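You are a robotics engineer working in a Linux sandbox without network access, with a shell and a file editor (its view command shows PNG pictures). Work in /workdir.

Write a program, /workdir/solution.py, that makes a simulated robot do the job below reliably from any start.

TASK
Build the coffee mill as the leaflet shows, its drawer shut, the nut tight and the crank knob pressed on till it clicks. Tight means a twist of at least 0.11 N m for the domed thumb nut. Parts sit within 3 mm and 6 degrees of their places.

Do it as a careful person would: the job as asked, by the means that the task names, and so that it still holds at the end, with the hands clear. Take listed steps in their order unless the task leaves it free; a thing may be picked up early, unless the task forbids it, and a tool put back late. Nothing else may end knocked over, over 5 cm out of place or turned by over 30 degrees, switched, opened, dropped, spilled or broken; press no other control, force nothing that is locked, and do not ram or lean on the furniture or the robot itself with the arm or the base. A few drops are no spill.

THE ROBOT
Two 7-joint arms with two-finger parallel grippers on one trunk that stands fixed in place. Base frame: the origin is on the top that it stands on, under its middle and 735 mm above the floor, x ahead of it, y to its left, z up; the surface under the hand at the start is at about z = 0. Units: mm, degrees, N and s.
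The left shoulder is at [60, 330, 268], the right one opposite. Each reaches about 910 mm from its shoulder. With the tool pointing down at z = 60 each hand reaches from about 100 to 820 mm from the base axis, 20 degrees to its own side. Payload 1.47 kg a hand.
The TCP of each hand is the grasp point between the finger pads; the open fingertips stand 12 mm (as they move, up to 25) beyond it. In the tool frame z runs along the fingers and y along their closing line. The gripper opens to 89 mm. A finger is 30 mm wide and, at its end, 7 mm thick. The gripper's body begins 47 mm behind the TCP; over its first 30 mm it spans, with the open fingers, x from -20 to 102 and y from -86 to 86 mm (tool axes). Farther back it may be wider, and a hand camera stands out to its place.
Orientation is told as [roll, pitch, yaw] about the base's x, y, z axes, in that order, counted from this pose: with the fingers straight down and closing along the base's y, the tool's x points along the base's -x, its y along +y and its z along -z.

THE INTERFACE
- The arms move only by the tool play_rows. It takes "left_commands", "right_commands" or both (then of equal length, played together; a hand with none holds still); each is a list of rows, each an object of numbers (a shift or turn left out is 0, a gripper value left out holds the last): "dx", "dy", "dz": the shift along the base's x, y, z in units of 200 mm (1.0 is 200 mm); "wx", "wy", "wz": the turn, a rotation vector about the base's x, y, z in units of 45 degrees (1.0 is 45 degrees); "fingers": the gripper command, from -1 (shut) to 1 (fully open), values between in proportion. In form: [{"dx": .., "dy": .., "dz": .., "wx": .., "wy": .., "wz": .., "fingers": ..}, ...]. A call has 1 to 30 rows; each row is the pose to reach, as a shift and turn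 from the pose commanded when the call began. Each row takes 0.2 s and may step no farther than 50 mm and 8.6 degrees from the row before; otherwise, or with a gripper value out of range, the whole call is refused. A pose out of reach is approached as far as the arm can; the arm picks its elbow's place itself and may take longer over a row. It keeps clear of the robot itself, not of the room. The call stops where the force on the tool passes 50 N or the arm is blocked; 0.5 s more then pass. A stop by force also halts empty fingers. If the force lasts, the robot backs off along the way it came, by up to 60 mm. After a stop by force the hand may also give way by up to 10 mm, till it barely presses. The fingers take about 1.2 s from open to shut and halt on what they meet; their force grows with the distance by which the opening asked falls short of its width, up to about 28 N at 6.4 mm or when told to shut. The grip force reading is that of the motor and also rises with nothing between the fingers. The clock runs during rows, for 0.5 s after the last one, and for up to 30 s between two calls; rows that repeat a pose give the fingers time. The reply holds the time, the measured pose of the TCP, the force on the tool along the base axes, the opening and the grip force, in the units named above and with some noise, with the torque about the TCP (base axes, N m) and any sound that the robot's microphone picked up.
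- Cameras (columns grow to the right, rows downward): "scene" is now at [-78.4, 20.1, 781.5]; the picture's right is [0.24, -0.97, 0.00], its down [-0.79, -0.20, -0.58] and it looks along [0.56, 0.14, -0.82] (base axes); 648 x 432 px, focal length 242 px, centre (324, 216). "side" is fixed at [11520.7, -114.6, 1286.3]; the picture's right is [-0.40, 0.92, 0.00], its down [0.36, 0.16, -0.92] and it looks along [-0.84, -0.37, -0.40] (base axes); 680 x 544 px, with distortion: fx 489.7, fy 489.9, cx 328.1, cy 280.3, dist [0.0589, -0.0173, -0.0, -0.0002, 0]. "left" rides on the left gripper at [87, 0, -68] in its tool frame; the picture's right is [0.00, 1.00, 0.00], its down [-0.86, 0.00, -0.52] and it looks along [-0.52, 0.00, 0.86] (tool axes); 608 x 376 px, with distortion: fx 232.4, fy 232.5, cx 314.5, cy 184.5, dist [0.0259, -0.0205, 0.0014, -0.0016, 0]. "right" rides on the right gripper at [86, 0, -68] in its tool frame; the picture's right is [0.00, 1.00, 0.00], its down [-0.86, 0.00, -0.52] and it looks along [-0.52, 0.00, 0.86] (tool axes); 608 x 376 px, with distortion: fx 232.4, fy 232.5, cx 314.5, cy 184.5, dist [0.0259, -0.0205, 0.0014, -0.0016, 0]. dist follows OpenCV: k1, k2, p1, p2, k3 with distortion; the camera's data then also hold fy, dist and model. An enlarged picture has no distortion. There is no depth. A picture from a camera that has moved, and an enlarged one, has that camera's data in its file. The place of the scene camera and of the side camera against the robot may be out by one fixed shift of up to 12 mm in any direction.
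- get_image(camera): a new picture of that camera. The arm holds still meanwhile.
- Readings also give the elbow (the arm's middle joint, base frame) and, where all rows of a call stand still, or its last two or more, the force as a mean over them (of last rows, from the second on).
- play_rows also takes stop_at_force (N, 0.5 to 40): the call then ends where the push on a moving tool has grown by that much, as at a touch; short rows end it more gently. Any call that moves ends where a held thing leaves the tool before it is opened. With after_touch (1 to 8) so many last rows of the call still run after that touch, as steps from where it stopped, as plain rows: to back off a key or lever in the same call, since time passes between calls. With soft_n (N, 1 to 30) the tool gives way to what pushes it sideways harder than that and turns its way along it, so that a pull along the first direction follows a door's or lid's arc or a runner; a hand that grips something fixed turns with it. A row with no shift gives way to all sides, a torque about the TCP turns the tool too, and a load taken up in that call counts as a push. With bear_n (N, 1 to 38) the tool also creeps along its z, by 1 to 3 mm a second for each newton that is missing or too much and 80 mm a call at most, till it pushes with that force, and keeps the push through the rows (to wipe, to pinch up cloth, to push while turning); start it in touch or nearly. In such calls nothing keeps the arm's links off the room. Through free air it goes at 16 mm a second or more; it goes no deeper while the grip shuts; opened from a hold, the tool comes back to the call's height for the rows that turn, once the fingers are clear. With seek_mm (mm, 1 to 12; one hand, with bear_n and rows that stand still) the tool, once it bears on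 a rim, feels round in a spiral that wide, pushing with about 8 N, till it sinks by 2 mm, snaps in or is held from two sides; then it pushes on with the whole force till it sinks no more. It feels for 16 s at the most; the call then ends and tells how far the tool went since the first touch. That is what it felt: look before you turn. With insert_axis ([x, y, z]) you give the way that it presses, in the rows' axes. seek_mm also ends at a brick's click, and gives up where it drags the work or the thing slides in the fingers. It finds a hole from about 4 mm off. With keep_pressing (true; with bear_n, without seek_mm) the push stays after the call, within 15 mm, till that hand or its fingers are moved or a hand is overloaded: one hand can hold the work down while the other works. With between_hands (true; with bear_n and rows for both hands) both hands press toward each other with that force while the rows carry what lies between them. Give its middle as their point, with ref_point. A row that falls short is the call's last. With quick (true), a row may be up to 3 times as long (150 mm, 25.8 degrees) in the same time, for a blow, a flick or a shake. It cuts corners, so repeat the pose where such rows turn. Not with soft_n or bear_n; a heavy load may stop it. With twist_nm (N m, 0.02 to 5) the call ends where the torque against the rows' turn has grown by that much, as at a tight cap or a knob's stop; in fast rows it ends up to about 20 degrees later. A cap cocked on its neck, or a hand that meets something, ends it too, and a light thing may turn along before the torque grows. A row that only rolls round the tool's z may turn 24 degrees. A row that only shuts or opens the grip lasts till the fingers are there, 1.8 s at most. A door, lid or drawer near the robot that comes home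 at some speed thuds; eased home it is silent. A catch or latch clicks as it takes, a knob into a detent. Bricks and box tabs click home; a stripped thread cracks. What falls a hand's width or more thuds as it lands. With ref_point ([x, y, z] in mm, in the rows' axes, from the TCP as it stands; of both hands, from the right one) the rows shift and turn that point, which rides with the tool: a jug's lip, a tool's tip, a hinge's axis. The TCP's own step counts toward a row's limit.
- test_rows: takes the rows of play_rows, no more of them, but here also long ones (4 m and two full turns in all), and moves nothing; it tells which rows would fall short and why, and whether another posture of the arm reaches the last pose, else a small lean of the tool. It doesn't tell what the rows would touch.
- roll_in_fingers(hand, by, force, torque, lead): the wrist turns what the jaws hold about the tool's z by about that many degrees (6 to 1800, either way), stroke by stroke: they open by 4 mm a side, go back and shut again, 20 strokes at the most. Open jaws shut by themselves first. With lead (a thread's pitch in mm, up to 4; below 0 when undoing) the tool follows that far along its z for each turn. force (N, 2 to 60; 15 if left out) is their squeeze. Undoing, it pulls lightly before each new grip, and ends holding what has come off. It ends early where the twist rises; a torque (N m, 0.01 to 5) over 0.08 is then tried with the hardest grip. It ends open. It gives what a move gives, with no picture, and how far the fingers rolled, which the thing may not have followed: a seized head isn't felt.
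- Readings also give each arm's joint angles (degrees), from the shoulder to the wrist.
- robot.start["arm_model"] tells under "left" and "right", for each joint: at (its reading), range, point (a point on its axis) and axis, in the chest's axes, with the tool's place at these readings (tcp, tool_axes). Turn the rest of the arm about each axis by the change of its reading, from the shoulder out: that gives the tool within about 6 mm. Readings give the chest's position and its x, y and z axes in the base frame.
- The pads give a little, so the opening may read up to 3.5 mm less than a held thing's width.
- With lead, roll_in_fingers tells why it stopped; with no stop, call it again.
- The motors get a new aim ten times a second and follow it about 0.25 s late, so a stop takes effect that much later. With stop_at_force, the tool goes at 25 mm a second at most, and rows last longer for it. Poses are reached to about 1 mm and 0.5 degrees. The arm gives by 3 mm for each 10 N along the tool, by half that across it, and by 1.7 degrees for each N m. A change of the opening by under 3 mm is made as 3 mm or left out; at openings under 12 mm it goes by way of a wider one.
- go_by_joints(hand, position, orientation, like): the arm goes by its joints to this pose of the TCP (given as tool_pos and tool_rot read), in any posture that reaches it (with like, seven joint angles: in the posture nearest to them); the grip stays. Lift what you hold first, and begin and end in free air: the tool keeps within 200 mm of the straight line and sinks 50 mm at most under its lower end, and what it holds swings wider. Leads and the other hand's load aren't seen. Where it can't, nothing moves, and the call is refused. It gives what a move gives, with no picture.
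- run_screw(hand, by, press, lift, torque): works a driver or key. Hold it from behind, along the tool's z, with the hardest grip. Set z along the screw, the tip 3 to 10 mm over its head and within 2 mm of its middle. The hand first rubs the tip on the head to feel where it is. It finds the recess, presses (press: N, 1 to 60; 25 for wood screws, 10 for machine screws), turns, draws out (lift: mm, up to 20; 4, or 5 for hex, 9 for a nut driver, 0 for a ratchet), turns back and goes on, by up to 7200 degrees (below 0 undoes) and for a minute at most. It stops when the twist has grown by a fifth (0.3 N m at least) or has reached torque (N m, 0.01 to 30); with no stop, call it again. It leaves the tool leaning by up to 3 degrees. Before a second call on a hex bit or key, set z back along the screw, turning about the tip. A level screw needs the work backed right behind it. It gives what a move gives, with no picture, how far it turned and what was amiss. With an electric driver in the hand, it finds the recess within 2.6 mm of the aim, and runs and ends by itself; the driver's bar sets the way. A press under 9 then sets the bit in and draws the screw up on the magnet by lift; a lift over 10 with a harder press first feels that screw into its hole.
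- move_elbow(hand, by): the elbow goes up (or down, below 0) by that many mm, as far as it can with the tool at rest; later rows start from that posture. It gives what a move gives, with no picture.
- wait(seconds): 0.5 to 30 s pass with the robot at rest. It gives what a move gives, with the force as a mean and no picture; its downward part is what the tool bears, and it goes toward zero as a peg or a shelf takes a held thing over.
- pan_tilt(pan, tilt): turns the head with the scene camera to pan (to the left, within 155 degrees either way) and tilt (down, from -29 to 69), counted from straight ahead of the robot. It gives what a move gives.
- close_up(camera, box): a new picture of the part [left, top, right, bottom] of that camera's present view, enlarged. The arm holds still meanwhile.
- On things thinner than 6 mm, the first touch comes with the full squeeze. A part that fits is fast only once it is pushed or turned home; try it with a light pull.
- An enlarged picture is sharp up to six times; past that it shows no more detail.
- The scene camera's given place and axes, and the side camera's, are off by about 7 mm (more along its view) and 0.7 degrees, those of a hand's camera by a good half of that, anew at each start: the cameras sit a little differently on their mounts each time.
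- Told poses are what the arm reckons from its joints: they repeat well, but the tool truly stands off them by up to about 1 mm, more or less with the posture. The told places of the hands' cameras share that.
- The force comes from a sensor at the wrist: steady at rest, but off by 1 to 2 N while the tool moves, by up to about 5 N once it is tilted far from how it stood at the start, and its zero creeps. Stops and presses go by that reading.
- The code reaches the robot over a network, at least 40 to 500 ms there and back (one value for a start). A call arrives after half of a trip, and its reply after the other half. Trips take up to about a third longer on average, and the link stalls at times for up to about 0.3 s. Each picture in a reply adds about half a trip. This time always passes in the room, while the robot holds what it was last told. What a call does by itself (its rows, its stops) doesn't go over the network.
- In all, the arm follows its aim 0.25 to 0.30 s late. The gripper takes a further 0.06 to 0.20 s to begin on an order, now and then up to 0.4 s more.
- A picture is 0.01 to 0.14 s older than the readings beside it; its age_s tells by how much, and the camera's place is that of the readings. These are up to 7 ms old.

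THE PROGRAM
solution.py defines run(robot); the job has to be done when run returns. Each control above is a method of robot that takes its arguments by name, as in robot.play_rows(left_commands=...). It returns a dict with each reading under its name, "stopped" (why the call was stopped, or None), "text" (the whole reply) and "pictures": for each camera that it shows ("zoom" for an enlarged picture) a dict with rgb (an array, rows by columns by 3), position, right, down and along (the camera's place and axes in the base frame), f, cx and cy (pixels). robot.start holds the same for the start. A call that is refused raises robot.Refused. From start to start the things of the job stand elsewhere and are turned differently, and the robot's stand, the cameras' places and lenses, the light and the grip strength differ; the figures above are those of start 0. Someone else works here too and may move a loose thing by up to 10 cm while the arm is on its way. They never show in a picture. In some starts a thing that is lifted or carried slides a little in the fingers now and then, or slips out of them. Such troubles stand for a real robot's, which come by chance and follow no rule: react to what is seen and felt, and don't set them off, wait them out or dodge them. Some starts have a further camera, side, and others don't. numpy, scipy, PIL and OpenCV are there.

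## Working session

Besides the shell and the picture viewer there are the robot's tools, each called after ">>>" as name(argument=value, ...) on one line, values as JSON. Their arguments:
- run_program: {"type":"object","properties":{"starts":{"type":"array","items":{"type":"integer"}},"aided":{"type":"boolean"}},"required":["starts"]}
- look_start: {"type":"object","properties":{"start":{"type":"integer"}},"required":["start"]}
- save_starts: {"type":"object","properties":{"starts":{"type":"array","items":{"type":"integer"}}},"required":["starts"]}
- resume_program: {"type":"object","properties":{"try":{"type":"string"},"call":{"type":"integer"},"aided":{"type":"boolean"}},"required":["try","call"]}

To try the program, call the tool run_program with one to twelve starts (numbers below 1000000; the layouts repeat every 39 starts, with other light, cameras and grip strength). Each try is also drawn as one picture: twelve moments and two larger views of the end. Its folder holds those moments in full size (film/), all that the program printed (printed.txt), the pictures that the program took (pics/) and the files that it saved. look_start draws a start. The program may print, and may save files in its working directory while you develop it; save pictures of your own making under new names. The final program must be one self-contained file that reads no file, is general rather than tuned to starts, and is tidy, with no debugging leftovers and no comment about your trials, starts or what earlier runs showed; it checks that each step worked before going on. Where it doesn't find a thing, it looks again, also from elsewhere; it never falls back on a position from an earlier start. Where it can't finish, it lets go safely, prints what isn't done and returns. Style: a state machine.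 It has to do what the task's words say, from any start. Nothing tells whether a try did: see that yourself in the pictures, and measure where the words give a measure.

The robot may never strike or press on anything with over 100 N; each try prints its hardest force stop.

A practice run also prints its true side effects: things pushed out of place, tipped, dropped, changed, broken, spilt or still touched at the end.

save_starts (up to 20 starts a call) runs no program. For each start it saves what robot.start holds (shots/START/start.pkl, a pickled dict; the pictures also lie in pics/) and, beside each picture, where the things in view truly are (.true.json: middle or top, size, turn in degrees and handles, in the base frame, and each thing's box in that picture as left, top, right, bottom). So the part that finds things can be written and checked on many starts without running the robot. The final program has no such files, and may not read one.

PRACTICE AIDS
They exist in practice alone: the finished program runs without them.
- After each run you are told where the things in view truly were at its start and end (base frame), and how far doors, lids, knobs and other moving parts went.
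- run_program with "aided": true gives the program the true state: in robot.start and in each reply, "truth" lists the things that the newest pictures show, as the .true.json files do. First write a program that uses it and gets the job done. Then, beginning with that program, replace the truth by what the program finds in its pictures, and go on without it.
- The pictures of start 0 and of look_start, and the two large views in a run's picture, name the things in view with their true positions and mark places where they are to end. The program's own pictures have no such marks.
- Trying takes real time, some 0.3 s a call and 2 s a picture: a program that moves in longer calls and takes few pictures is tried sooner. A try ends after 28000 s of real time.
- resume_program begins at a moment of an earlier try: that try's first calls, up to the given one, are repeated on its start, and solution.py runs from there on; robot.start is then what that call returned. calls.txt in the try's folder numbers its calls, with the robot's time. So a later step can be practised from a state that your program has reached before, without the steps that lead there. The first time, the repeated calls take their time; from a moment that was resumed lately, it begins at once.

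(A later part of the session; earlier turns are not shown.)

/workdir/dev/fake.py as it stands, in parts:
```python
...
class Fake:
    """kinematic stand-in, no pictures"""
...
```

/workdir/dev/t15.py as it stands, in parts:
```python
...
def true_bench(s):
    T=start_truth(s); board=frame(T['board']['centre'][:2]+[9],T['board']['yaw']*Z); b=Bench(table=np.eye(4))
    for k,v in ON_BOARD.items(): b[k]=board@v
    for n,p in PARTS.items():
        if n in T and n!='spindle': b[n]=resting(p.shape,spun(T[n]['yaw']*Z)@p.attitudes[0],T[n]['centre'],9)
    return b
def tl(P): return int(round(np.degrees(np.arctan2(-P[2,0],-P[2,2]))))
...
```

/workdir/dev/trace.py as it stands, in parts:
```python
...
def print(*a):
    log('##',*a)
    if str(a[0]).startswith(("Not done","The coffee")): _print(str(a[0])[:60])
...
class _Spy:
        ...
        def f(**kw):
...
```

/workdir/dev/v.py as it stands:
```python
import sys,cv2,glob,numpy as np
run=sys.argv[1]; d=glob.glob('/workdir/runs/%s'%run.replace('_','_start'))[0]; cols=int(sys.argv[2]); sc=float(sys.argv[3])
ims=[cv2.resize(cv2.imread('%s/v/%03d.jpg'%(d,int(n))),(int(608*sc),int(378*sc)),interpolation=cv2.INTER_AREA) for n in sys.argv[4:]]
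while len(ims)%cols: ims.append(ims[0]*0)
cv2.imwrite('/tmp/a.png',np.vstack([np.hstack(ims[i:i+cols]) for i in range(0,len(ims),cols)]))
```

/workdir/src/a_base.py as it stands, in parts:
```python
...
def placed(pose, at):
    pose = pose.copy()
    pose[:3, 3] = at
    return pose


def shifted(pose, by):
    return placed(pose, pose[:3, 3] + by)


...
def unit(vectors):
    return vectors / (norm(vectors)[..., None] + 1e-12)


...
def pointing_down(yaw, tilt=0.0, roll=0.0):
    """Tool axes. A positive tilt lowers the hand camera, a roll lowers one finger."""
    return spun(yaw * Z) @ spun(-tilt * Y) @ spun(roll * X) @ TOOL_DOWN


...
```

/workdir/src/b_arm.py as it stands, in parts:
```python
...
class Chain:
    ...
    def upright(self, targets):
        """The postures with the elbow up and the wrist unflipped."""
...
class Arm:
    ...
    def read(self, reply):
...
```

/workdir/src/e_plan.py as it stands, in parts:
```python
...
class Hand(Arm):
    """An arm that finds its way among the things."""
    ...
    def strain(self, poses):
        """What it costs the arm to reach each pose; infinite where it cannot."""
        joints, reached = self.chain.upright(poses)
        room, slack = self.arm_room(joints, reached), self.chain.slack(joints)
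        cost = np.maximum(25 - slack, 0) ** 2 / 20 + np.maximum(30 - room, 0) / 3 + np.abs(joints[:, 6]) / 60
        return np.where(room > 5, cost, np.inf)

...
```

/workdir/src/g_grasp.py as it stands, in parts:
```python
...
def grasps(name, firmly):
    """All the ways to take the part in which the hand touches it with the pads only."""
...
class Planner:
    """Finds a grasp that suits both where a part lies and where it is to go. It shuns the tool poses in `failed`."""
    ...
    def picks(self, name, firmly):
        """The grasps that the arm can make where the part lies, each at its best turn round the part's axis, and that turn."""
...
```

View /workdir/runs/033_start1/film.png

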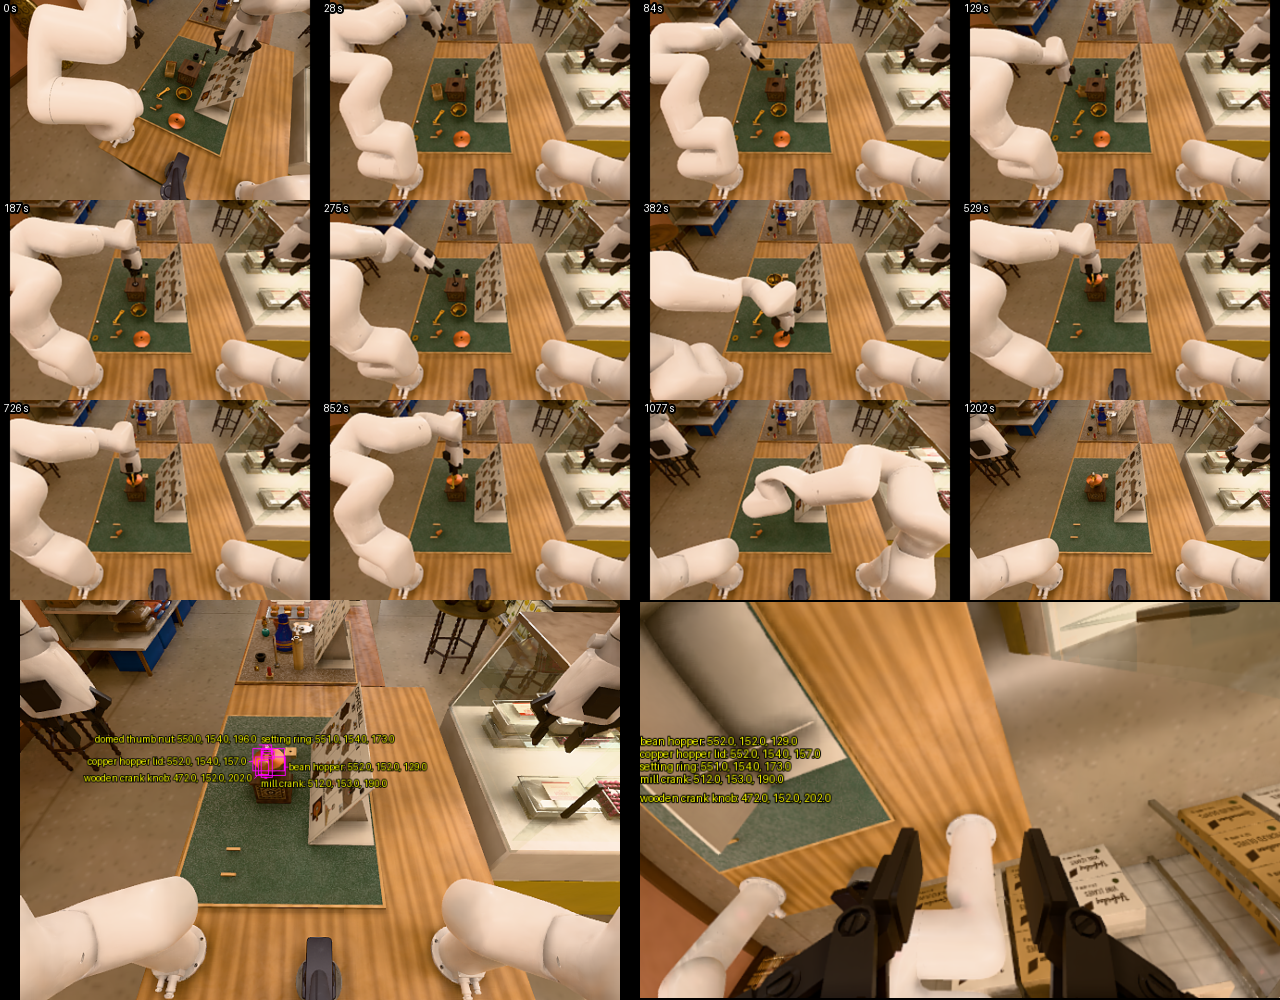

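```bash
cd /workdir && grep -v '^    ' runs/033_start2/log.txt | cut -c1-170 | sed -n '1,60p'; grep -n -A14 '^CHECK drawer' runs/033_start5/log.txt | cut -c1-170
```

```text
FIND_BOARD None call 0 t0 real 0 cpu 0
FIND_CASE None call 6 t9 real 14 cpu 2
  P2 case case 1.00 [546.0 -204.7 9.0] y-0.0 t0.0  | err [1.0 -1.9 0.0] true y0.0 t0 0.5s
SURVEY None call 12 t18 real 25 cpu 4
  survey drawer [406 -336] spindle [386 -160] cone [218 -194] ring burr [288 -240] hopper [696 -175] lid [870 -179] setting ring [596 -402] crank [903 -352] nut [678 -330
CHOOSE None call 21 t32 real 79 cpu 27
PLAN None call 21 t32 real 79 cpu 27
  plan setting ring aside tilt -0>-0 lift 0.0 w 34 54 [] at [596 -402 36] to [406 -240 36]
PICK setting ring call 21 t32 real 85 cpu 30
  P6 loose setting ring 0.87 [592.5 -400.9 9.0] y0.7 t0.1  | err [0.5 -0.9 0.1] true y-11.0 t0 0.4s
SET_ASIDE setting ring call 30 t76 real 123 cpu 30
LOCATE setting ring call 36 t88 real 137 cpu 31
  P7 candidates setting ring 1.00 [408 -240 13] t0 0.57 [366 -366 26] t90 0.54 [414 -246 26] t90 0.48 [150 -227 17] t90 true [405.0, -240.0, 13.0] 0
  P8 loose setting ring 1.00 [408.1 -239.3 9.0] y-1.3 t0.0  | err [3.1 0.7 0.1] true y64.0 t0 0.5s
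  P9 loose setting ring 0.76 [371.5 -358.7 25.6] y175.7 t87.7  | err [-37.5 -118.6 12.7] true y64.0 t0 0.5s
  P10 loose setting ring 0.43 [409.6 -245.0 26.0] y138.3 t90.0  | err [7.5 -7.9 13.0] true y64.0 t0 0.5s
  P11 loose setting ring 0.22 [144.3 -223.6 17.0] y116.8 t90.0  | err [-260.6 20.5 4.0] true y64.0 t0 0.5s
  P13 loose setting ring 0.87 [405.8 -239.5 9.0] y-0.7 t0.1  | err [0.8 0.5 0.1] true y64.0 t0 0.5s
  P14 loose setting ring 0.57 [408.6 -240.2 4.0] y159.5 t117.1  | err [7.2 -1.0 -10.8] true y64.0 t0 0.5s
PLAN setting ring call 54 t106 real 168 cpu 37
  plan drawer final tilt -0>-0 lift 69 w 59 79 [] at [393 -336 53] to [546 -305 65]
PICK drawer call 54 t106 real 169 cpu 38
  P15 loose drawer 0.74 [369.8 -335.0 9.2] y-91.8 t0.1  | err [1.0 -0.1 -0.0] true y-92.0 t0 0.5s
ALIGN drawer call 64 t131 real 187 cpu 39
  P16 load drawer 0.57 [622.6 -268.0 140.8] y-0.0 t0.3 moved [0.1 1.0 0.1] [0.0 0.0 -0.1] | err [1.7 -0.9 -0.3] true y0.0 t1 1.6s
  P17 case case 0.91 [546.0 -203.2 9.0] y0.2 t0.0  | err [1.0 -0.4 0.0] true y0.0 t0 0.5s
INSERT drawer call 74 t145 real 210 cpu 41
CHECK drawer call 79 t155 real 221 cpu 41
  P18 case case 0.94 [546.4 -203.5 9.0] y-0.1 t0.0  | err [1.4 -0.8 0.0] true y0.0 t0 0.5s
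  P19 seated drawer 0.20 [546.8 -257.4 19.7] y-0.2 t2.1  | err [1.8 67.9 4.7] true y0.0 t5 0.5s
  P20 case case 0.87 [546.3 -203.3 9.0] y-0.2 t0.0  | err [1.3 -0.5 0.0] true y0.0 t0 0.5s
  P21 seated drawer 0.79 [545.2 -324.6 14.5] y0.2 t5.3  | err [0.2 -0.9 1.3] true y0.0 t5 0.5s
## Done: put in the drawer
CHOOSE drawer call 90 t166 real 239 cpu 44
SHUT drawer call 90 t166 real 239 cpu 44
  P22 case case 0.98 [546.3 -203.4 9.0] y-0.2 t0.0  | err [1.3 -0.7 0.0] true y0.0 t0 0.5s
  P23 seated drawer 0.21 [546.5 -259.6 20.9] y-0.1 t1.4  | err [1.6 66.0 5.5] true y0.0 t5 0.5s
## SHUT: the drawer is not seen in the case
RECOVER drawer call 95 t172 real 246 cpu 45
CHOOSE drawer call 95 t172 real 246 cpu 45
SHUT drawer call 95 t172 real 246 cpu 45
  P24 case case 0.97 [546.3 -203.5 9.0] y-0.2 t0.0  | err [1.3 -0.7 0.0] true y0.0 t0 0.5s
  P25 seated drawer 0.21 [546.6 -260.8 21.0] y0.2 t0.1  | err [1.4 65.4 4.7] true y0.0 t5 0.5s
## SHUT: the drawer is not seen in the case
RECOVER drawer call 100 t178 real 253 cpu 46
CHOOSE drawer call 100 t178 real 253 cpu 46
SHUT drawer call 100 t178 real 253 cpu 46
  P26 case case 0.98 [546.3 -203.5 9.0] y-0.2 t0.0  | err [1.3 -0.7 0.0] true y0.0 t0 0.4s
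  P27 seated drawer 0.21 [546.6 -261.0 21.1] y0.6 t0.3  | err [1.3 65.3 4.7] true y0.0 t5 0.5s
## SHUT: the drawer is not seen in the case
RECOVER drawer call 105 t183 real 259 cpu 47
CHOOSE drawer call 105 t183 real 259 cpu 47
SHUT drawer call 105 t183 real 259 cpu 47
  P28 case case 0.98 [546.3 -203.5 9.0] y-0.2 t0.0  | err [1.3 -0.7 0.0] true y0.0 t0 0.5s
  P29 seated drawer 0.22 [546.5 -261.2 21.1] y0.0 t0.5  | err [1.5 65.2 4.6] true y0.0 t5 0.5s
## SHUT: the drawer is not seen in the case
RECOVER drawer call 110 t188 real 265 cpu 48
CHOOSE drawer call 110 t188 real 265 cpu 48
SHUT drawer call 110 t188 real 265 cpu 48
  P30 case case 0.97 [546.3 -203.5 9.0] y-0.2 t0.0  | err [1.3 -0.7 0.0] true y0.0 t0 0.5s
43:CHECK drawer call 46 t113 real 172 cpu 32
44-    47 r play2 t115 [544.8 -251.6 168.2] [-1 10 -97] F [-0.1 -0.5 -0.2] g 79.2 
45-    48 r go_b t119 [545.3 -222.0 179.7] [0 -30 90] F [0.4 -1.1 0.0] g 79.2 
46-  P9 case case 0.96 [545.0 -152.9 9.0] y-0.0 t0.0  | err [-0.0 -0.1 0.0] true y0.0 t0 0.5s
47-  P10 seated drawer 0.22 [544.7 -207.9 18.8] y0.2 t0.5  | err [-0.3 61.1 1.8] true y1.0 t4 0.5s
48-    53 r go_b t126 [525.1 -190.0 186.6] [-0 -20 45] F [0.3 -0.6 -0.1] g 79.2 
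49-  P11 case case 0.89 [544.6 -153.0 9.0] y-0.0 t0.0  | err [-0.4 -0.2 0.0] true y0.0 t0 0.5s
50-  P12 seated drawer 0.67 [544.9 -267.9 15.9] y0.7 t3.4  | err [-0.3 -0.2 0.6] true y1.0 t4 0.5s
51-## Done: put in the drawer
52-CHOOSE drawer call 57 t126 real 191 cpu 35
53-SHUT drawer call 57 t126 real 191 cpu 35
54-    58 r go_b t133 [544.9 -257.3 217.7] [0 -20 90] F [0.0 -0.6 -0.1] g 79.2 
55-  P13 case case 0.96 [544.8 -152.8 9.0] y0.0 t0.0  | err [-0.2 -0.1 0.0] true y0.0 t0 0.5s
56-  P14 seated drawer 0.35 [545.8 -237.8 12.4] y1.2 t6.3  | err [0.6 28.5 -1.3] true y1.0 t4 0.5s
57-## SHUT: the drawer is not seen in the case
```

```bash
cd /workdir && python3 dev/v.py 033_2 2 1 019 021 023 016
```

```text
(no output)
```

View /tmp/a.png

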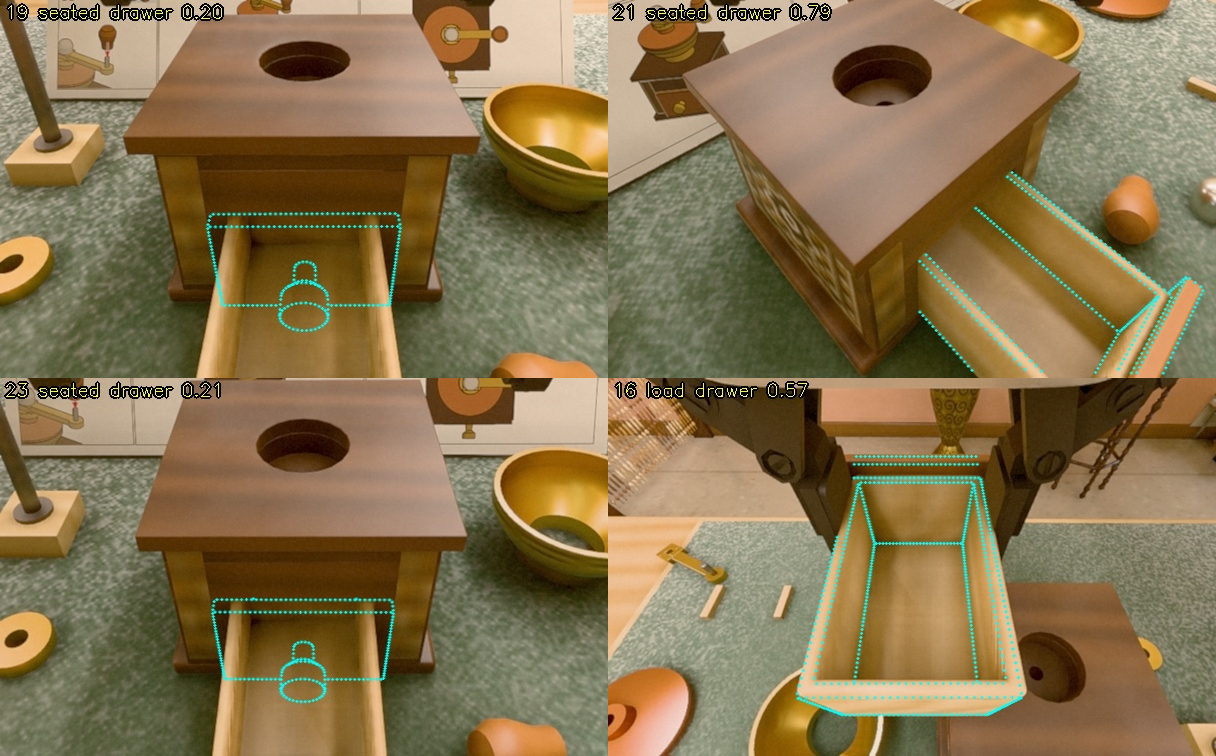

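```bash
cd /workdir && awk '/^PLAN setting ring/{n++} /^PICK crank/{p=1} /^PICK nut/{p=0} p' runs/033_start1/log.txt | cut -c1-150 | grep -v 'play[0-9]* t' | head -90
```

```text
PICK crank call 242 t467 real 648 cpu 91
    244 l go_b t476 [377.0 245.6 100.7] [0 -0 158] F [-0.4 0.0 -0.5] g 31.6 
  P50 loose crank 0.87 [412.8 230.0 12.6] y158.3 t4.7  | err [2.1 0.4 1.7] true y158.0 t5 0.5s
    248 l play14f t483 [377.0 245.2 41.8] [2 -4 158] F [-0.4 0.0 -0.3] g 31.6 
    251 l play5f t488 [377.6 245.6 62.4] [2 -4 158] F [-0.7 0.0 -1.3] g 13.3 
ALIGN crank call 251 t488 real 665 cpu 91
    252 l go_b t490 [399.1 231.0 123.0] [2 -3 162] F [-0.2 -0.1 -1.0] g 13.3 
    253 l go_b t491 [470.1 159.4 242.6] [0 -1 -178] F [-0.3 0.2 -1.0] g 13.3 
  P51 load crank 0.94 [516.3 151.8 215.6] y-173.6 t0.2 moved [0.2 0.2 -0.3] [0.0 -0.0 -0.0] | err [2.0 0.4 2.2] true y-173.0 t3 1.4s
  P52 case case 0.86 [556.5 152.9 9.0] y179.8 t0.0  | err [1.5 0.1 0.0] true y-180.0 t0 0.5s
  P53 spindle spindle 0.88 [556.9 152.4 87.0] y-178.9 t0.1  | err [0.8 0.5 0.5] true y-179.0 t0 0.5s
INSERT crank call 261 t501 real 685 cpu 94
    262 l play4f t502 [516.5 152.7 228.0] [0 -0 -179] F [-0.2 0.0 -1.2] g 12.9 
    264 l play13f t507 [517.2 152.0 208.7] [0 0 -179] F [-0.2 0.2 0.4] g 12.9 TOUCH
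    267 l play5f t512 [516.0 151.6 208.5] [0 0 -179] F [0.0 0.1 0.6] g 12.9 TOUCH
    270 l play5f t516 [517.7 152.0 208.5] [0 0 -179] F [-0.8 0.0 0.1] g 12.9 TOUCH
    273 l play5f t520 [516.4 151.6 208.5] [0 0 -179] F [-0.2 0.3 -0.1] g 12.9 TOUCH
    276 l play5f t525 [516.9 152.7 208.2] [0 0 -179] F [-0.7 -0.2 -0.1] g 12.9 TOUCH
    279 l play5f t529 [514.7 151.4 208.6] [-0 0 -179] F [0.3 0.0 0.2] g 12.9 TOUCH
    282 l play5f t534 [518.4 152.3 208.1] [-0 0 -179] F [-0.6 0.1 -0.2] g 12.9 TOUCH
    285 l play5f t538 [515.7 150.8 207.9] [-0 0 -179] F [-0.2 0.2 0.1] g 12.9 TOUCH
    288 l play5f t543 [517.6 152.5 207.9] [0 0 -179] F [-0.6 -0.1 0.1] g 12.9 TOUCH
    291 l play5f t547 [515.8 152.5 207.9] [0 0 -179] F [0.0 -0.1 0.2] g 12.9 TOUCH
    294 l play5f t552 [518.2 151.0 208.0] [-0 0 -179] F [-0.6 0.2 0.2] g 12.9 TOUCH
    297 l play5f t556 [513.5 151.6 208.1] [-0 0 -179] F [0.6 0.3 0.5] g 12.9 TOUCH
    300 l play5f t561 [519.8 151.7 208.2] [0 0 -179] F [-0.7 0.0 0.0] g 12.9 TOUCH
    303 l play5f t565 [516.8 149.7 207.8] [-0 0 -179] F [-0.6 0.4 0.0] g 12.9 TOUCH
    306 l play4f t570 [516.9 153.7 207.6] [0 0 -179] F [-0.4 -0.3 0.6] g 12.9 TOUCH
    309 l play4f t574 [514.7 150.3 207.5] [0 0 -179] F [-0.1 0.3 0.1] g 12.9 TOUCH
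    312 l play4f t578 [514.6 152.8 207.9] [0 0 -179] F [0.1 0.0 0.2] g 12.9 TOUCH
## INSERT: the crank caught 3 mm before its place
RECOVER crank call 313 t580 real 956 cpu 94
ALIGN crank call 314 t581 real 959 cpu 94
  P54 load crank 0.96 [517.0 154.6 216.3] y-178.8 t1.6 moved [-0.0 -0.0 0.1] [0.0 1.5 0.0] | err [2.1 -0.3 2.7] true y-179.0 t1 1.4s
  P55 case case 0.84 [556.5 153.1 9.0] y179.8 t0.0  | err [1.5 0.3 0.0] true y-180.0 t0 0.4s
  P56 spindle spindle 0.83 [556.3 152.6 87.0] y-175.1 t0.8  | err [0.6 -0.2 -0.5] true y-179.0 t1 0.5s
INSERT crank call 322 t590 real 975 cpu 97
    323 l play4f t592 [514.9 150.1 227.6] [-0 -1 -175] F [-0.4 0.0 -1.2] g 12.9 
    325 l play13f t597 [515.9 149.6 208.6] [0 -1 -175] F [0.0 0.1 0.9] g 12.9 TOUCH
    328 l play5f t602 [514.8 149.4 208.7] [0 -1 -175] F [0.0 0.0 0.6] g 12.9 TOUCH
    331 l play5f t606 [516.7 150.3 208.6] [0 -1 -175] F [-0.1 -0.3 -0.1] g 12.9 TOUCH
    334 l play5f t611 [516.0 149.4 208.5] [0 -1 -175] F [0.0 0.1 0.5] g 12.9 TOUCH
    337 l play5f t615 [515.8 150.2 208.4] [0 -1 -175] F [0.1 -0.2 0.5] g 12.9 TOUCH
    340 l play5f t620 [513.4 149.3 208.7] [0 -1 -175] F [0.5 0.2 0.5] g 12.9 TOUCH
    343 l play5f t624 [517.2 150.2 208.4] [0 -1 -175] F [-0.1 0.0 0.3] g 12.9 TOUCH
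    346 l play5f t628 [514.6 148.8 208.7] [0 -1 -175] F [0.1 0.1 -0.5] g 12.9 TOUCH
    349 l play5f t633 [517.0 150.4 208.2] [0 -1 -175] F [-0.5 0.0 0.5] g 12.9 TOUCH
    352 l play5f t638 [514.4 150.6 208.5] [0 -1 -175] F [-0.1 0.0 0.3] g 12.9 TOUCH
    355 l play5f t642 [516.5 148.4 208.1] [0 -1 -175] F [-0.5 0.4 0.4] g 12.9 TOUCH
    358 l play5f t646 [512.8 149.3 208.5] [0 -1 -175] F [0.9 -0.1 -0.4] g 12.9 TOUCH
    361 l play5f t651 [519.1 150.2 208.2] [0 -1 -175] F [-0.8 0.0 0.1] g 12.9 TOUCH
    364 l play5f t655 [515.6 147.8 208.4] [0 -1 -175] F [-0.2 0.3 0.3] g 12.9 TOUCH
    367 l play5f t660 [515.3 151.4 208.3] [0 -1 -175] F [0.2 0.0 -0.1] g 12.9 TOUCH
    370 l play5f t664 [513.1 147.9 208.5] [0 -1 -175] F [-0.2 0.1 0.7] g 12.9 TOUCH
    373 l play5f t669 [513.1 150.3 208.6] [0 -1 -175] F [0.1 0.1 0.9] g 12.9 TOUCH
## INSERT: the crank caught 4 mm before its place
RECOVER crank call 374 t670 real 1245 cpu 97
ALIGN crank call 375 t671 real 1248 cpu 97
  P57 load crank 0.97 [515.4 152.3 215.9] y-175.0 t1.0 moved [0.1 -0.1 -0.1] [-0.0 0.8 0.0] | err [1.8 -0.1 2.7] true y-175.0 t0 1.5s
  P58 case case 0.78 [556.3 152.8 9.0] y179.8 t0.0  | err [1.3 0.1 0.0] true y-180.0 t0 0.5s
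  P59 spindle spindle 0.83 [556.3 152.6 86.9] y-175.7 t2.0  | err [1.7 -0.3 -0.6] true y-175.0 t2 0.5s
INSERT crank call 383 t681 real 1266 cpu 100
    384 l play4f t683 [513.3 149.6 227.2] [0 -2 -176] F [-0.5 0.1 -1.1] g 12.9 
    386 l play13f t688 [514.2 149.4 209.1] [0 -2 -176] F [0.0 0.0 1.0] g 12.9 TOUCH
    389 l play5f t692 [513.1 149.2 209.2] [0 -2 -176] F [0.4 0.3 0.4] g 12.9 TOUCH
    392 l play5f t697 [515.1 149.7 208.7] [0 -2 -176] F [-0.3 0.2 0.6] g 12.9 TOUCH
    395 l play5f t701 [514.2 148.1 208.9] [0 -2 -176] F [0.0 0.3 0.8] g 12.9 TOUCH
    398 l play5f t706 [514.1 150.6 208.7] [0 -2 -176] F [-0.1 -0.1 0.6] g 12.9 TOUCH
    401 l play5f t710 [512.0 149.5 209.0] [0 -2 -176] F [0.7 0.1 0.7] g 12.9 TOUCH
    404 l play5f t715 [515.9 150.4 208.3] [0 -2 -176] F [-0.2 0.0 0.0] g 12.9 TOUCH
    407 l play5f t719 [512.6 148.5 208.8] [0 -2 -176] F [0.5 0.5 0.2] g 12.9 TOUCH
    410 l play5f t723 [514.7 151.4 208.4] [0 -2 -176] F [-0.1 -0.1 0.4] g 12.9 TOUCH
    413 l play5f t728 [512.8 150.4 208.8] [0 -2 -176] F [-0.1 0.0 -0.4] g 12.9 TOUCH
    416 l play5f t732 [515.2 148.8 208.4] [0 -2 -176] F [0.0 0.1 -0.1] g 12.9 TOUCH
    419 l play5f t737 [511.1 149.5 208.5] [0 -2 -176] F [0.9 0.2 0.6] g 12.9 TOUCH
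    422 l play5f t741 [517.2 150.4 208.0] [0 -2 -176] F [-0.7 0.0 0.2] g 12.9 TOUCH
    425 l play5f t746 [514.3 148.4 208.2] [0 -2 -176] F [-0.2 0.2 0.0] g 12.9 TOUCH
    428 l play5f t750 [513.9 152.0 208.3] [0 -2 -176] F [-0.2 -0.5 -0.5] g 12.9 TOUCH
    431 l play5f t755 [511.8 149.1 208.4] [0 -2 -176] F [0.5 0.4 0.1] g 12.9 TOUCH
    434 l play5f t759 [511.8 150.5 208.2] [0 -2 -176] F [0.7 0.2 0.5] g 12.9 TOUCH
## INSERT: the crank caught 3 mm before its place
RECOVER crank call 435 t760 real 1534 cpu 100
SET_ASIDE crank call 436 t762 real 1538 cpu 100
    438 l go_b t764 [529.5 278.4 140.7] [0 -2 -176] F [-0.4 0.1 -1.2] g 12.9 
    439 l go_b t766 [516.7 329.4 80.4] [0 -2 -176] F [-0.3 0.4 -1.5] g 12.9 
    440 l play21f t770 [516.6 329.0 38.7] [0 -2 -176] F [-1.0 0.1 -0.3] g 12.9 TOUCH
CHOOSE crank call 442 t773 real 1552 cpu 101
PLAN crank call 442 t773 real 1552 cpu 101
  plan crank final tilt -0>-0 lift 0.0 w 22.0 42.0 [] at [556 332 36] to [556 153 205]
PICK crank call 442 t773 real 1552 cpu 101
```

```bash
cd /workdir && awk '/^TIGHTEN/{p=1} p' runs/033_start0/log.txt | cut -c1-190
```

```text
TIGHTEN nut call 373 t764 real 1037 cpu 141
    374 l go_b t770 [555.4 130.5 320.0] [-0 0 -90] F [-0.3 -0.1 -0.2] g 42.1 
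  P83 case case 0.92 [555.6 153.6 9.0] y-180.0 t0.0  | err [0.6 0.9 0.0] true y-180.0 t0 0.4s
  P84 crank crank 0.91 [556.1 152.8 179.6] y179.7 t8.6  | err [0.1 -0.1 -0.8] true y180.0 t9 0.5s
    379 l go_b t779 [359.7 439.6 418.0] [0 -0 -160] F [-0.1 0.0 0.1] g 42.1 
    380 r play1 t781 [360.2 -439.7 418.1] [0 0 160] F [-0.2 0.1 0.5] g 49.9 
    381 r go_b t783 [505.4 23.3 342.1] [24 -54 -52] F [0.1 -0.2 0.7] g 49.9 
    382 r go_b t785 [412.4 153.6 221.7] [0 -62 -0] F [0.0 -0.2 0.3] g 49.9 
    383 r play1 t786 [412.1 153.5 202.3] [0 -62 -1] F [-0.4 -0.1 0.3] g 49.9 
    384 r play1 t787 [411.8 153.5 201.9] [0 -62 -1] F [-0.1 -0.3 0.3] g 49.9 
    385 r play14f t791 [470.1 153.0 171.6] [0 -62 -1] F [0.0 0.1 0.6] g 49.9 
    386 r play1 t792 [469.7 153.2 171.7] [0 -62 -1] F [-0.2 0.0 0.6] g 22.6 
    387 l play1 t794 [360.0 439.7 418.1] [0 -0 -160] F [-0.2 0.0 0.1] g 38.6 
    388 l go_b t796 [555.4 152.4 285.6] [0 -0 160] F [0.0 -0.3 -0.2] g 38.6 
    389 l play1 t797 [556.1 153.4 286.6] [0 -0 160] F [-0.1 0.0 -0.1] g 38.6 
    390 l play13f t801 [555.6 153.3 221.2] [0 -0 160] F [-0.1 0.0 0.1] g 38.6 
    391 l roll t864 [554.9 153.4 218.7] [-0 0 -0] F [-0.1 -0.1 0.2] g 34.3  fingers rolled: 1060.0 strokes: 7
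    392 l roll t924 [553.8 152.4 215.9] [-0 -1 -1] F [0.1 -0.1 0.0] g 33.9  fingers rolled: 900.0 strokes: 6
    393 l roll t969 [553.8 152.0 215.2] [0 0 166] F [0.0 0.1 -0.3] g 33.5 the twist at the wrist rose to the torque asked for fingers rolled: 232.0 strokes: 5
    394 l play1 t971 [553.8 152.0 215.1] [0 0 166] F [0.0 0.0 -0.1] g 39.8 
    395 l play3 t972 [555.6 153.4 286.2] [0 -0 160] F [0.1 0.0 -0.3] g 39.8 
    396 l go_b t974 [359.5 440.3 418.6] [0 0 -160] F [-0.1 -0.1 -0.2] g 39.8 
    397 r play1 t976 [469.8 152.8 171.4] [0 -62 -1] F [0.0 0.0 0.7] g 49.9 
    398 r play3 t977 [412.4 152.6 202.1] [0 -62 -1] F [0.0 0.1 0.3] g 49.9 
    399 r go_b t979 [431.7 133.4 262.4] [6 -61 -10] F [-0.4 0.2 1.0] g 49.9 
    400 r go_b t981 [511.7 -312.5 418.2] [29 -19 -134] F [0.0 -0.2 1.1] g 49.9 
    401 r go_b t984 [360.8 -439.3 417.7] [-0 0 160] F [-0.1 0.3 0.8] g 49.9 
## Done: tighten the nut
CHOOSE nut call 401 t984 real 1552 cpu 144
PLAN nut call 401 t984 real 1552 cpu 144
  plan knob final tilt -7>64 lift 0.0 w 27 47 [] at [478 296 39] to [484 164 208]
PICK knob call 401 t984 real 1554 cpu 146
    402 l play1 t988 [359.8 439.9 418.4] [0 0 -160] F [0.0 -0.1 -0.2] g 46.8 
    403 l go_b t990 [469.8 295.8 104.0] [0 7 178] F [0.0 0.2 0.0] g 46.8 
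  P85 loose knob 1.00 [502.0 295.2 17.4] y177.5 t77.3  | err [1.0 -0.0 0.3] true y-92.0 t77 0.5s
    406 l play1 t994 [468.9 296.5 104.3] [0 7 178] F [0.1 0.0 0.0] g 46.8 
    407 l play13f t997 [477.8 296.0 38.9] [0 7 178] F [0.3 0.1 -0.2] g 46.8 
    408 l play5 t999 [477.7 296.4 39.2] [0 7 178] F [0.1 0.0 0.0] g 46.8 
    409 l play1 t1001 [477.7 296.3 39.3] [0 7 178] F [0.0 -0.2 0.1] g 26.9 
    410 l play5f t1003 [477.3 296.5 59.1] [0 7 178] F [0.2 0.3 -0.2] g 26.9 
ALIGN knob call 410 t1003 real 1572 cpu 146
    411 l go_b t1006 [472.4 182.7 259.6] [10 -47 -144] F [-0.5 0.5 -0.5] g 26.9 
    412 l play2 t1008 [467.7 150.3 269.8] [13 -63 -147] F [-1.0 0.7 -0.7] g 26.9 
  P86 load knob 0.94 [459.6 139.4 240.1] y-136.8 t6.0 moved [-0.3 -0.0 -1.0] [1.5 -3.4 -0.1] | err [0.8 -0.2 -0.5] true y-46.0 t8 1.3s
  P87 case case 0.00 [555.6 153.6 9.0] y176.0 t0.0  | err [0.5 0.9 0.0] true y-180.0 t0 0.4s
## ALIGN: the case is not where it was
RECOVER knob call 416 t1008 real 1587 cpu 149
SET_ASIDE knob call 416 t1008 real 1587 cpu 149
    417 l go_b t1016 [544.9 317.9 84.4] [13 -63 -147] F [-0.9 0.7 -0.2] g 26.9 
    418 l play21f t1019 [545.0 318.2 65.8] [13 -63 -147] F [-1.2 0.5 0.5] g 26.9 TOUCH
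    419 l play1 t1021 [545.1 319.1 65.7] [13 -63 -147] F [-1.0 0.6 -0.1] g 47.2 
    420 l play3 t1023 [579.2 356.4 91.3] [13 -63 -147] F [-0.9 0.7 -0.2] g 47.2  left hand out of reach, approached as far as the arm can: row 3 (row 3: the arm is stretched; short by 8.0 mm
## RECOVER: a pose was out of reach
RECOVER knob call 420 t1023 real 1598 cpu 149
CHOOSE knob call 420 t1023 real 1598 cpu 149
PLAN knob call 420 t1023 real 1598 cpu 149
  plan knob final tilt 4>3 lift 0.0 w 27 47 [] at [536 309 50] to [474 151 217]
PICK knob call 420 t1023 real 1601 cpu 153
    421 l play1 t1028 [579.1 356.2 91.3] [13 -63 -147] F [-0.9 0.6 -0.4] g 47.2 
    422 l play2 t1030 [600.4 343.4 113.4] [12 -54 -147] F [-0.8 0.6 -0.9] g 47.2 
    423 l go_b t1032 [541.2 310.3 114.6] [1 -4 178] F [-0.1 -0.2 -0.1] g 47.2 
  P88 loose knob 0.85 [533.3 307.5 7.9] y-120.5 t0.3  | err [-0.6 -0.5 -1.6] true y-46.0 t0 0.5s
## PICK: the knob lies otherwise than it seemed
RECOVER knob call 425 t1032 real 1611 cpu 153
CHOOSE knob call 425 t1032 real 1611 cpu 153
PLAN knob call 425 t1032 real 1611 cpu 153
  plan knob final tilt 0>-7 lift 0.0 w 27 47 [] at [534 308 48] to [472 153 217]
PICK knob call 425 t1032 real 1615 cpu 157
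    426 l play1 t1040 [541.4 310.2 114.6] [1 -4 178] F [0.1 -0.1 0.0] g 47.2 
    427 l play1 t1041 [533.9 308.1 113.1] [0 -1 179] F [0.0 -0.2 0.1] g 47.2 
  P89 loose knob 0.95 [533.2 307.8 7.9] y-122.8 t0.3  | err [-0.7 -0.2 -1.6] true y-46.0 t0 0.4s
    430 l play1 t1044 [533.7 307.8 112.7] [0 -0 177] F [0.0 0.0 0.2] g 47.2 
    431 l play13f t1048 [533.3 307.7 47.3] [0 -0 177] F [0.0 -0.1 0.0] g 47.2 
    432 l play5 t1050 [533.4 308.2 47.4] [0 -0 177] F [0.0 -0.1 0.1] g 47.2 
    433 l play1 t1052 [533.3 308.1 47.3] [0 -0 177] F [0.0 0.0 0.1] g 26.5 
    434 l play5f t1054 [533.1 308.3 67.9] [0 -0 177] F [-0.2 -0.2 -0.1] g 26.5 
ALIGN knob call 434 t1054 real 1631 cpu 157
    435 l go_b t1056 [420.1 187.1 249.2] [-5 7 149] F [0.1 -0.2 0.3] g 26.5 
  P90 load knob 0.94 [426.0 187.6 210.0] y-150.7 t8.6 moved [-0.3 0.0 -0.8] [-0.3 0.1 0.6] | err [-0.6 0.5 -1.7] true y-74.0 t9 1.3s
  P91 case case 0.70 [551.0 152.3 9.0] y-179.9 t0.0  | err [-4.0 -0.5 0.0] true y-180.0 t0 0.4s
  P92 crank crank 1.00 [553.5 151.6 178.1] y178.5 t0.6  | err [-0.0 -0.3 0.7] true y179.0 t1 0.5s
    442 l play2 t1065 [453.2 164.4 268.6] [-5 7 150] F [0.1 -0.2 -0.1] g 26.5 
    443 l play1 t1066 [470.3 153.2 258.1] [-5 7 150] F [0.0 -0.1 0.0] g 26.5 
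INSERT knob call 443 t1066 real 1649 cpu 160
    444 l play3f t1068 [469.8 153.5 246.7] [-5 7 150] F [-0.1 -0.1 0.2] g 26.5 
    445 l play5 t1070 [469.5 153.5 246.9] [-5 7 150] F [0.2 -0.1 -0.1] g 26.5 
    446 l play12f t1072 [469.9 153.1 239.7] [-5 7 150] F [-0.1 -0.1 0.0] g 26.5 TOUCH
    447 l play1 t1073 [469.7 153.0 243.0] [-5 7 150] F [0.0 0.0 0.0] g 26.5 
    448 l play5 t1075 [468.7 154.0 243.0] [-5 7 150] F [0.0 0.0 -0.3] g 26.5 
    449 l play10f t1078 [469.3 153.7 223.0] [-5 7 150] F [-0.5 0.3 2.1] g 26.5 
    450 l play1 t1080 [468.8 154.0 222.4] [-5 7 150] F [0.2 -0.1 0.1] g 46.8 
    451 l play3 t1081 [459.3 153.7 286.8] [-5 7 150] F [0.2 -0.1 -0.1] g 46.8 
CHECK knob call 451 t1081 real 1674 cpu 160
    452 l go_b t1084 [476.1 229.0 328.0] [-0 -40 -90] F [-0.3 0.8 0.1] g 46.8 
  P93 case case 0.75 [555.1 155.9 9.0] y-179.7 t0.0  | err [0.1 3.2 0.0] true y-180.0 t0 0.5s
  P94 seated knob 0.35 [477.8 155.9 200.7] y178.8 t0.6  | err [3.8 2.1 15.2] true y-67.0 t2 0.4s
    457 l go_b t1092 [544.6 194.6 327.5] [-0 -40 -150] F [-0.8 0.2 -0.2] g 46.8 
  P95 case case 1.00 [556.9 153.8 9.0] y-179.7 t0.0  | err [1.9 1.1 0.0] true y-180.0 t0 0.5s
  P96 seated knob 0.91 [473.2 152.7 184.0] y177.2 t0.9  | err [-0.8 -1.1 -1.5] true y-67.0 t2 0.5s
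## Done: put on the knob
CHOOSE knob call 461 t1092 real 1690 cpu 162
CLICK knob call 461 t1092 real 1690 cpu 162
    462 l play1 t1098 [544.5 195.2 327.9] [-0 -40 -150] F [-0.9 0.3 -0.3] g 80.0 
    463 l go_b t1102 [481.2 228.2 200.1] [90 0 -180] F [-1.0 1.4 0.3] g 80.0 
    464 l play1 t1103 [481.2 228.1 199.8] [90 0 180] F [-0.8 1.4 0.2] g 80.0 
    465 l play14f t1106 [480.9 163.0 199.6] [90 0 180] F [-1.0 1.3 0.2] g 80.0 
    466 l play1 t1108 [481.0 163.3 199.6] [90 0 180] F [-0.9 1.3 0.2] g 49.9 
    467 l play1 t1114 [481.7 163.0 199.3] [90 0 -180] F [0.2 1.8 -2.2] g 44.1  heard: snap
    468 l play1 t1116 [481.4 163.4 199.7] [90 0 -180] F [-0.9 1.2 0.1] g 80.0 
    469 l play3 t1118 [481.6 228.5 200.1] [90 0 -180] F [-0.9 1.2 0.2] g 80.0 
## Done: click the knob home
CHOOSE knob call 469 t1118 real 1727 cpu 162
AIM knob call 469 t1118 real 1727 cpu 162
    470 l go_b t1120 [471.8 207.6 300.0] [80 -17 171] F [-1.0 1.1 0.0] g 80.0 
    471 l go_b t1124 [556.7 140.4 359.3] [0 0 -90] F [0.1 -0.2 -0.2] g 80.0 
  P97 case case 0.95 [555.3 153.5 9.0] y-179.8 t0.0  | err [0.3 0.7 0.0] true y-180.0 t0 0.5s
  P98 crank crank 0.90 [552.6 152.7 178.0] y179.1 t1.1  | err [-0.0 0.1 0.1] true y179.0 t1 0.6s
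## Done: turn the crank as the leaflet shows
CHOOSE knob call 475 t1124 real 1739 cpu 164
SHUT knob call 475 t1124 real 1739 cpu 164
    476 l go_b t1130 [554.9 257.9 218.2] [0 -20 -90] F [-0.2 0.1 0.1] g 80.0 
  P99 case case 0.96 [555.0 152.7 9.0] y-180.0 t0.0  | err [0.0 -0.0 0.0] true y-180.0 t0 0.5s
  P100 seated drawer 0.90 [554.7 205.5 20.0] y-179.9 t0.7  | err [0.8 0.0 0.4] true y-180.0 t0 0.5s
## Done: see that the drawer is still shut
CHOOSE knob call 480 t1130 real 1746 cpu 165
FINISH knob call 480 t1130 real 1746 cpu 165
    481 l go_b t1138 [359.9 440.4 417.8] [0 -0 -160] F [0.0 -0.1 0.0] g 80.0 
## The coffee mill is built.
END t1138 real 1749 cpu 165
```

```bash
cd /workdir && grep -v '^    ' runs/033_start5/log.txt | cut -c1-170 | awk '/^PLAN hopper/{p=1} p' | sed -n '12,40p'; cat > /tmp/t.py <<'EOF'
exec(open('/workdir/dev/t15.py').read().split("if __name__")[0])
b=true_bench(5); R=Fake(5); H=Hand(R,'right',b); PL=Planner(H,{})
g=grasps('lid',False); t=np.array([tl(p) for p in g.poses]); print({int(k):int((t==k).sum()) for k in np.unique(t)})
for k in (-50,-60,-70): print(k,[(p[:3,3].round(0).tolist(),o) for p,o in zip(g.poses[t==k],g.openings[t==k])])
L=b['lid'].copy(); d=unit((L[:3,3]-H.chain.shoulder)*(1,1,0))
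for e in (0,4,8,12,20):
    b['lid']=shifted(L,e*d); f,s=PL.picks('lid',False); print(e,[(tl(p),round(c)) for p,c in zip(f.poses,f.costs)][:6])
for tilt in (-40,-50,-60,-70):
    for r in range(840,960,4):
        P=placed(pointing_down(180,tilt),(60+r,-330,40)); j,ok=H.chain.upright(P[None])
        if not np.isfinite(H.strain(P[None])[0]): print(tilt,r,j.round(0),ok); break
EOF
python3 /tmp/t.py
```

```text
  P52 loose lid 0.53 [876.1 -48.5 32.9] y-179.0 t179.9  | err [0.1 0.5 -0.1] true y-118.0 t0 0.5s
  P53 loose lid 0.54 [875.8 -55.1 36.1] y-66.7 t160.0  | err [-1.8 -2.3 3.8] true y-118.0 t0 0.5s
PLAN lid call 231 t463 real 641 cpu 109
## PLAN: no grasp was found for the lid
RECOVER lid call 231 t463 real 642 cpu 110
CHOOSE lid call 231 t463 real 642 cpu 110
PLAN lid call 231 t463 real 642 cpu 110
LOCATE lid call 231 t463 real 642 cpu 110
  P54 candidates lid 0.91 [878 -48 21] t0 0.84 [875 -48 25] t160 0.81 [875 -48 25] t160 0.31 [751 -399 16] t160 true [876.0, -49.0, 21.0] 0
  P55 loose lid 0.98 [877.6 -47.9 9.0] y1.7 t0.1  | err [1.5 1.1 -0.0] true y-118.0 t0 0.5s
  P56 loose lid 0.50 [870.5 -52.7 36.0] y-153.5 t160.0  | err [-1.8 -1.8 3.8] true y-118.0 t0 0.5s
  P57 loose lid 0.50 [870.0 -52.7 36.0] y-120.2 t160.0  | err [-3.9 -0.1 3.7] true y-118.0 t0 0.5s
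  P59 loose lid 0.96 [876.6 -48.6 9.2] y1.7 t0.2  | err [0.5 0.4 0.2] true y-118.0 t0 0.5s
  P60 loose lid 0.52 [876.5 -48.7 32.9] y-178.5 t179.9  | err [0.5 0.3 -0.1] true y-118.0 t0 0.5s
  P61 loose lid 0.55 [876.2 -55.4 36.1] y-67.8 t160.0  | err [-1.3 -2.6 3.8] true y-118.0 t0 0.5s
PLAN lid call 249 t491 real 678 cpu 118
## PLAN: no grasp was found for the lid
RECOVER lid call 249 t491 real 680 cpu 120
CHOOSE lid call 249 t491 real 680 cpu 120
PLAN lid call 249 t491 real 680 cpu 120
LOCATE lid call 249 t491 real 680 cpu 120
  P62 candidates lid 0.91 [878 -48 21] t0 0.83 [875 -48 25] t160 0.81 [875 -51 25] t160 0.31 [748 -402 16] t160 true [876.0, -49.0, 21.0] 0
  P63 loose lid 0.98 [877.6 -48.4 9.0] y1.7 t0.1  | err [1.6 0.6 -0.0] true y-118.0 t0 0.5s
  P64 loose lid 0.50 [869.9 -53.1 36.0] y-123.5 t160.0  | err [-3.8 -0.6 3.7] true y-118.0 t0 0.5s
  P65 loose lid 0.51 [870.5 -53.0 36.0] y-156.4 t160.0  | err [-1.7 -2.4 3.8] true y-118.0 t0 0.5s
  P67 loose lid 0.96 [876.2 -48.6 9.3] y1.7 t0.2  | err [0.2 0.4 0.3] true y-118.0 t0 0.4s
  P68 loose lid 0.52 [876.1 -48.7 32.9] y-178.7 t179.9  | err [0.1 0.3 -0.1] true y-118.0 t0 0.5s
  P69 loose lid 0.54 [875.8 -55.5 36.0] y-66.7 t160.0  | err [-1.8 -2.7 3.8] true y-118.0 t0 0.5s
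PLAN lid call 267 t518 real 714 cpu 128
{-90: 2, -80: 2, -70: 2, -60: 2, -50: 2, -40: 2, -30: 4, -20: 4, -10: 10, 0: 10, 10: 10, 20: 4, 30: 4, 40: 2, 50: 2, 60: 2, 70: 2, 80: 2, 90: 2}
-50 [([9.0, 0.0, 42.0], np.float64(46.2)), ([9.0, 0.0, 42.0], np.float64(36.2))]
-60 [([13.0, 0.0, 40.0], np.float64(46.2)), ([13.0, 0.0, 40.0], np.float64(36.2))]
-70 [([16.0, 0.0, 38.0], np.float64(46.2)), ([16.0, 0.0, 38.0], np.float64(36.2))]
0 [(-50, 23), (-40, 27), (-50, 27), (-40, 31), (-60, 32), (-60, 36)]
4 [(-60, 27), (-60, 31), (-50, 33), (-50, 37)]
8 [(-60, 27), (-60, 31), (-50, 40), (-50, 44)]
12 [(-60, 32), (-60, 36), (-50, 38), (-50, 42)]
20 [(-60, 65), (-60, 69)]
-40 860 [[-0. 88.  0. 23.  0. 29. -0.]] [ True]
-50 840 [[ 0. 72.  0. 60.  0. -2. -0.]] [ True]
-60 840 [[ -0.  75.   0.  62.  -0. -17.   0.]] [ True]
-70 840 [[ -0.  82.   0.  57.  -0. -29.   0.]] [ True]
```

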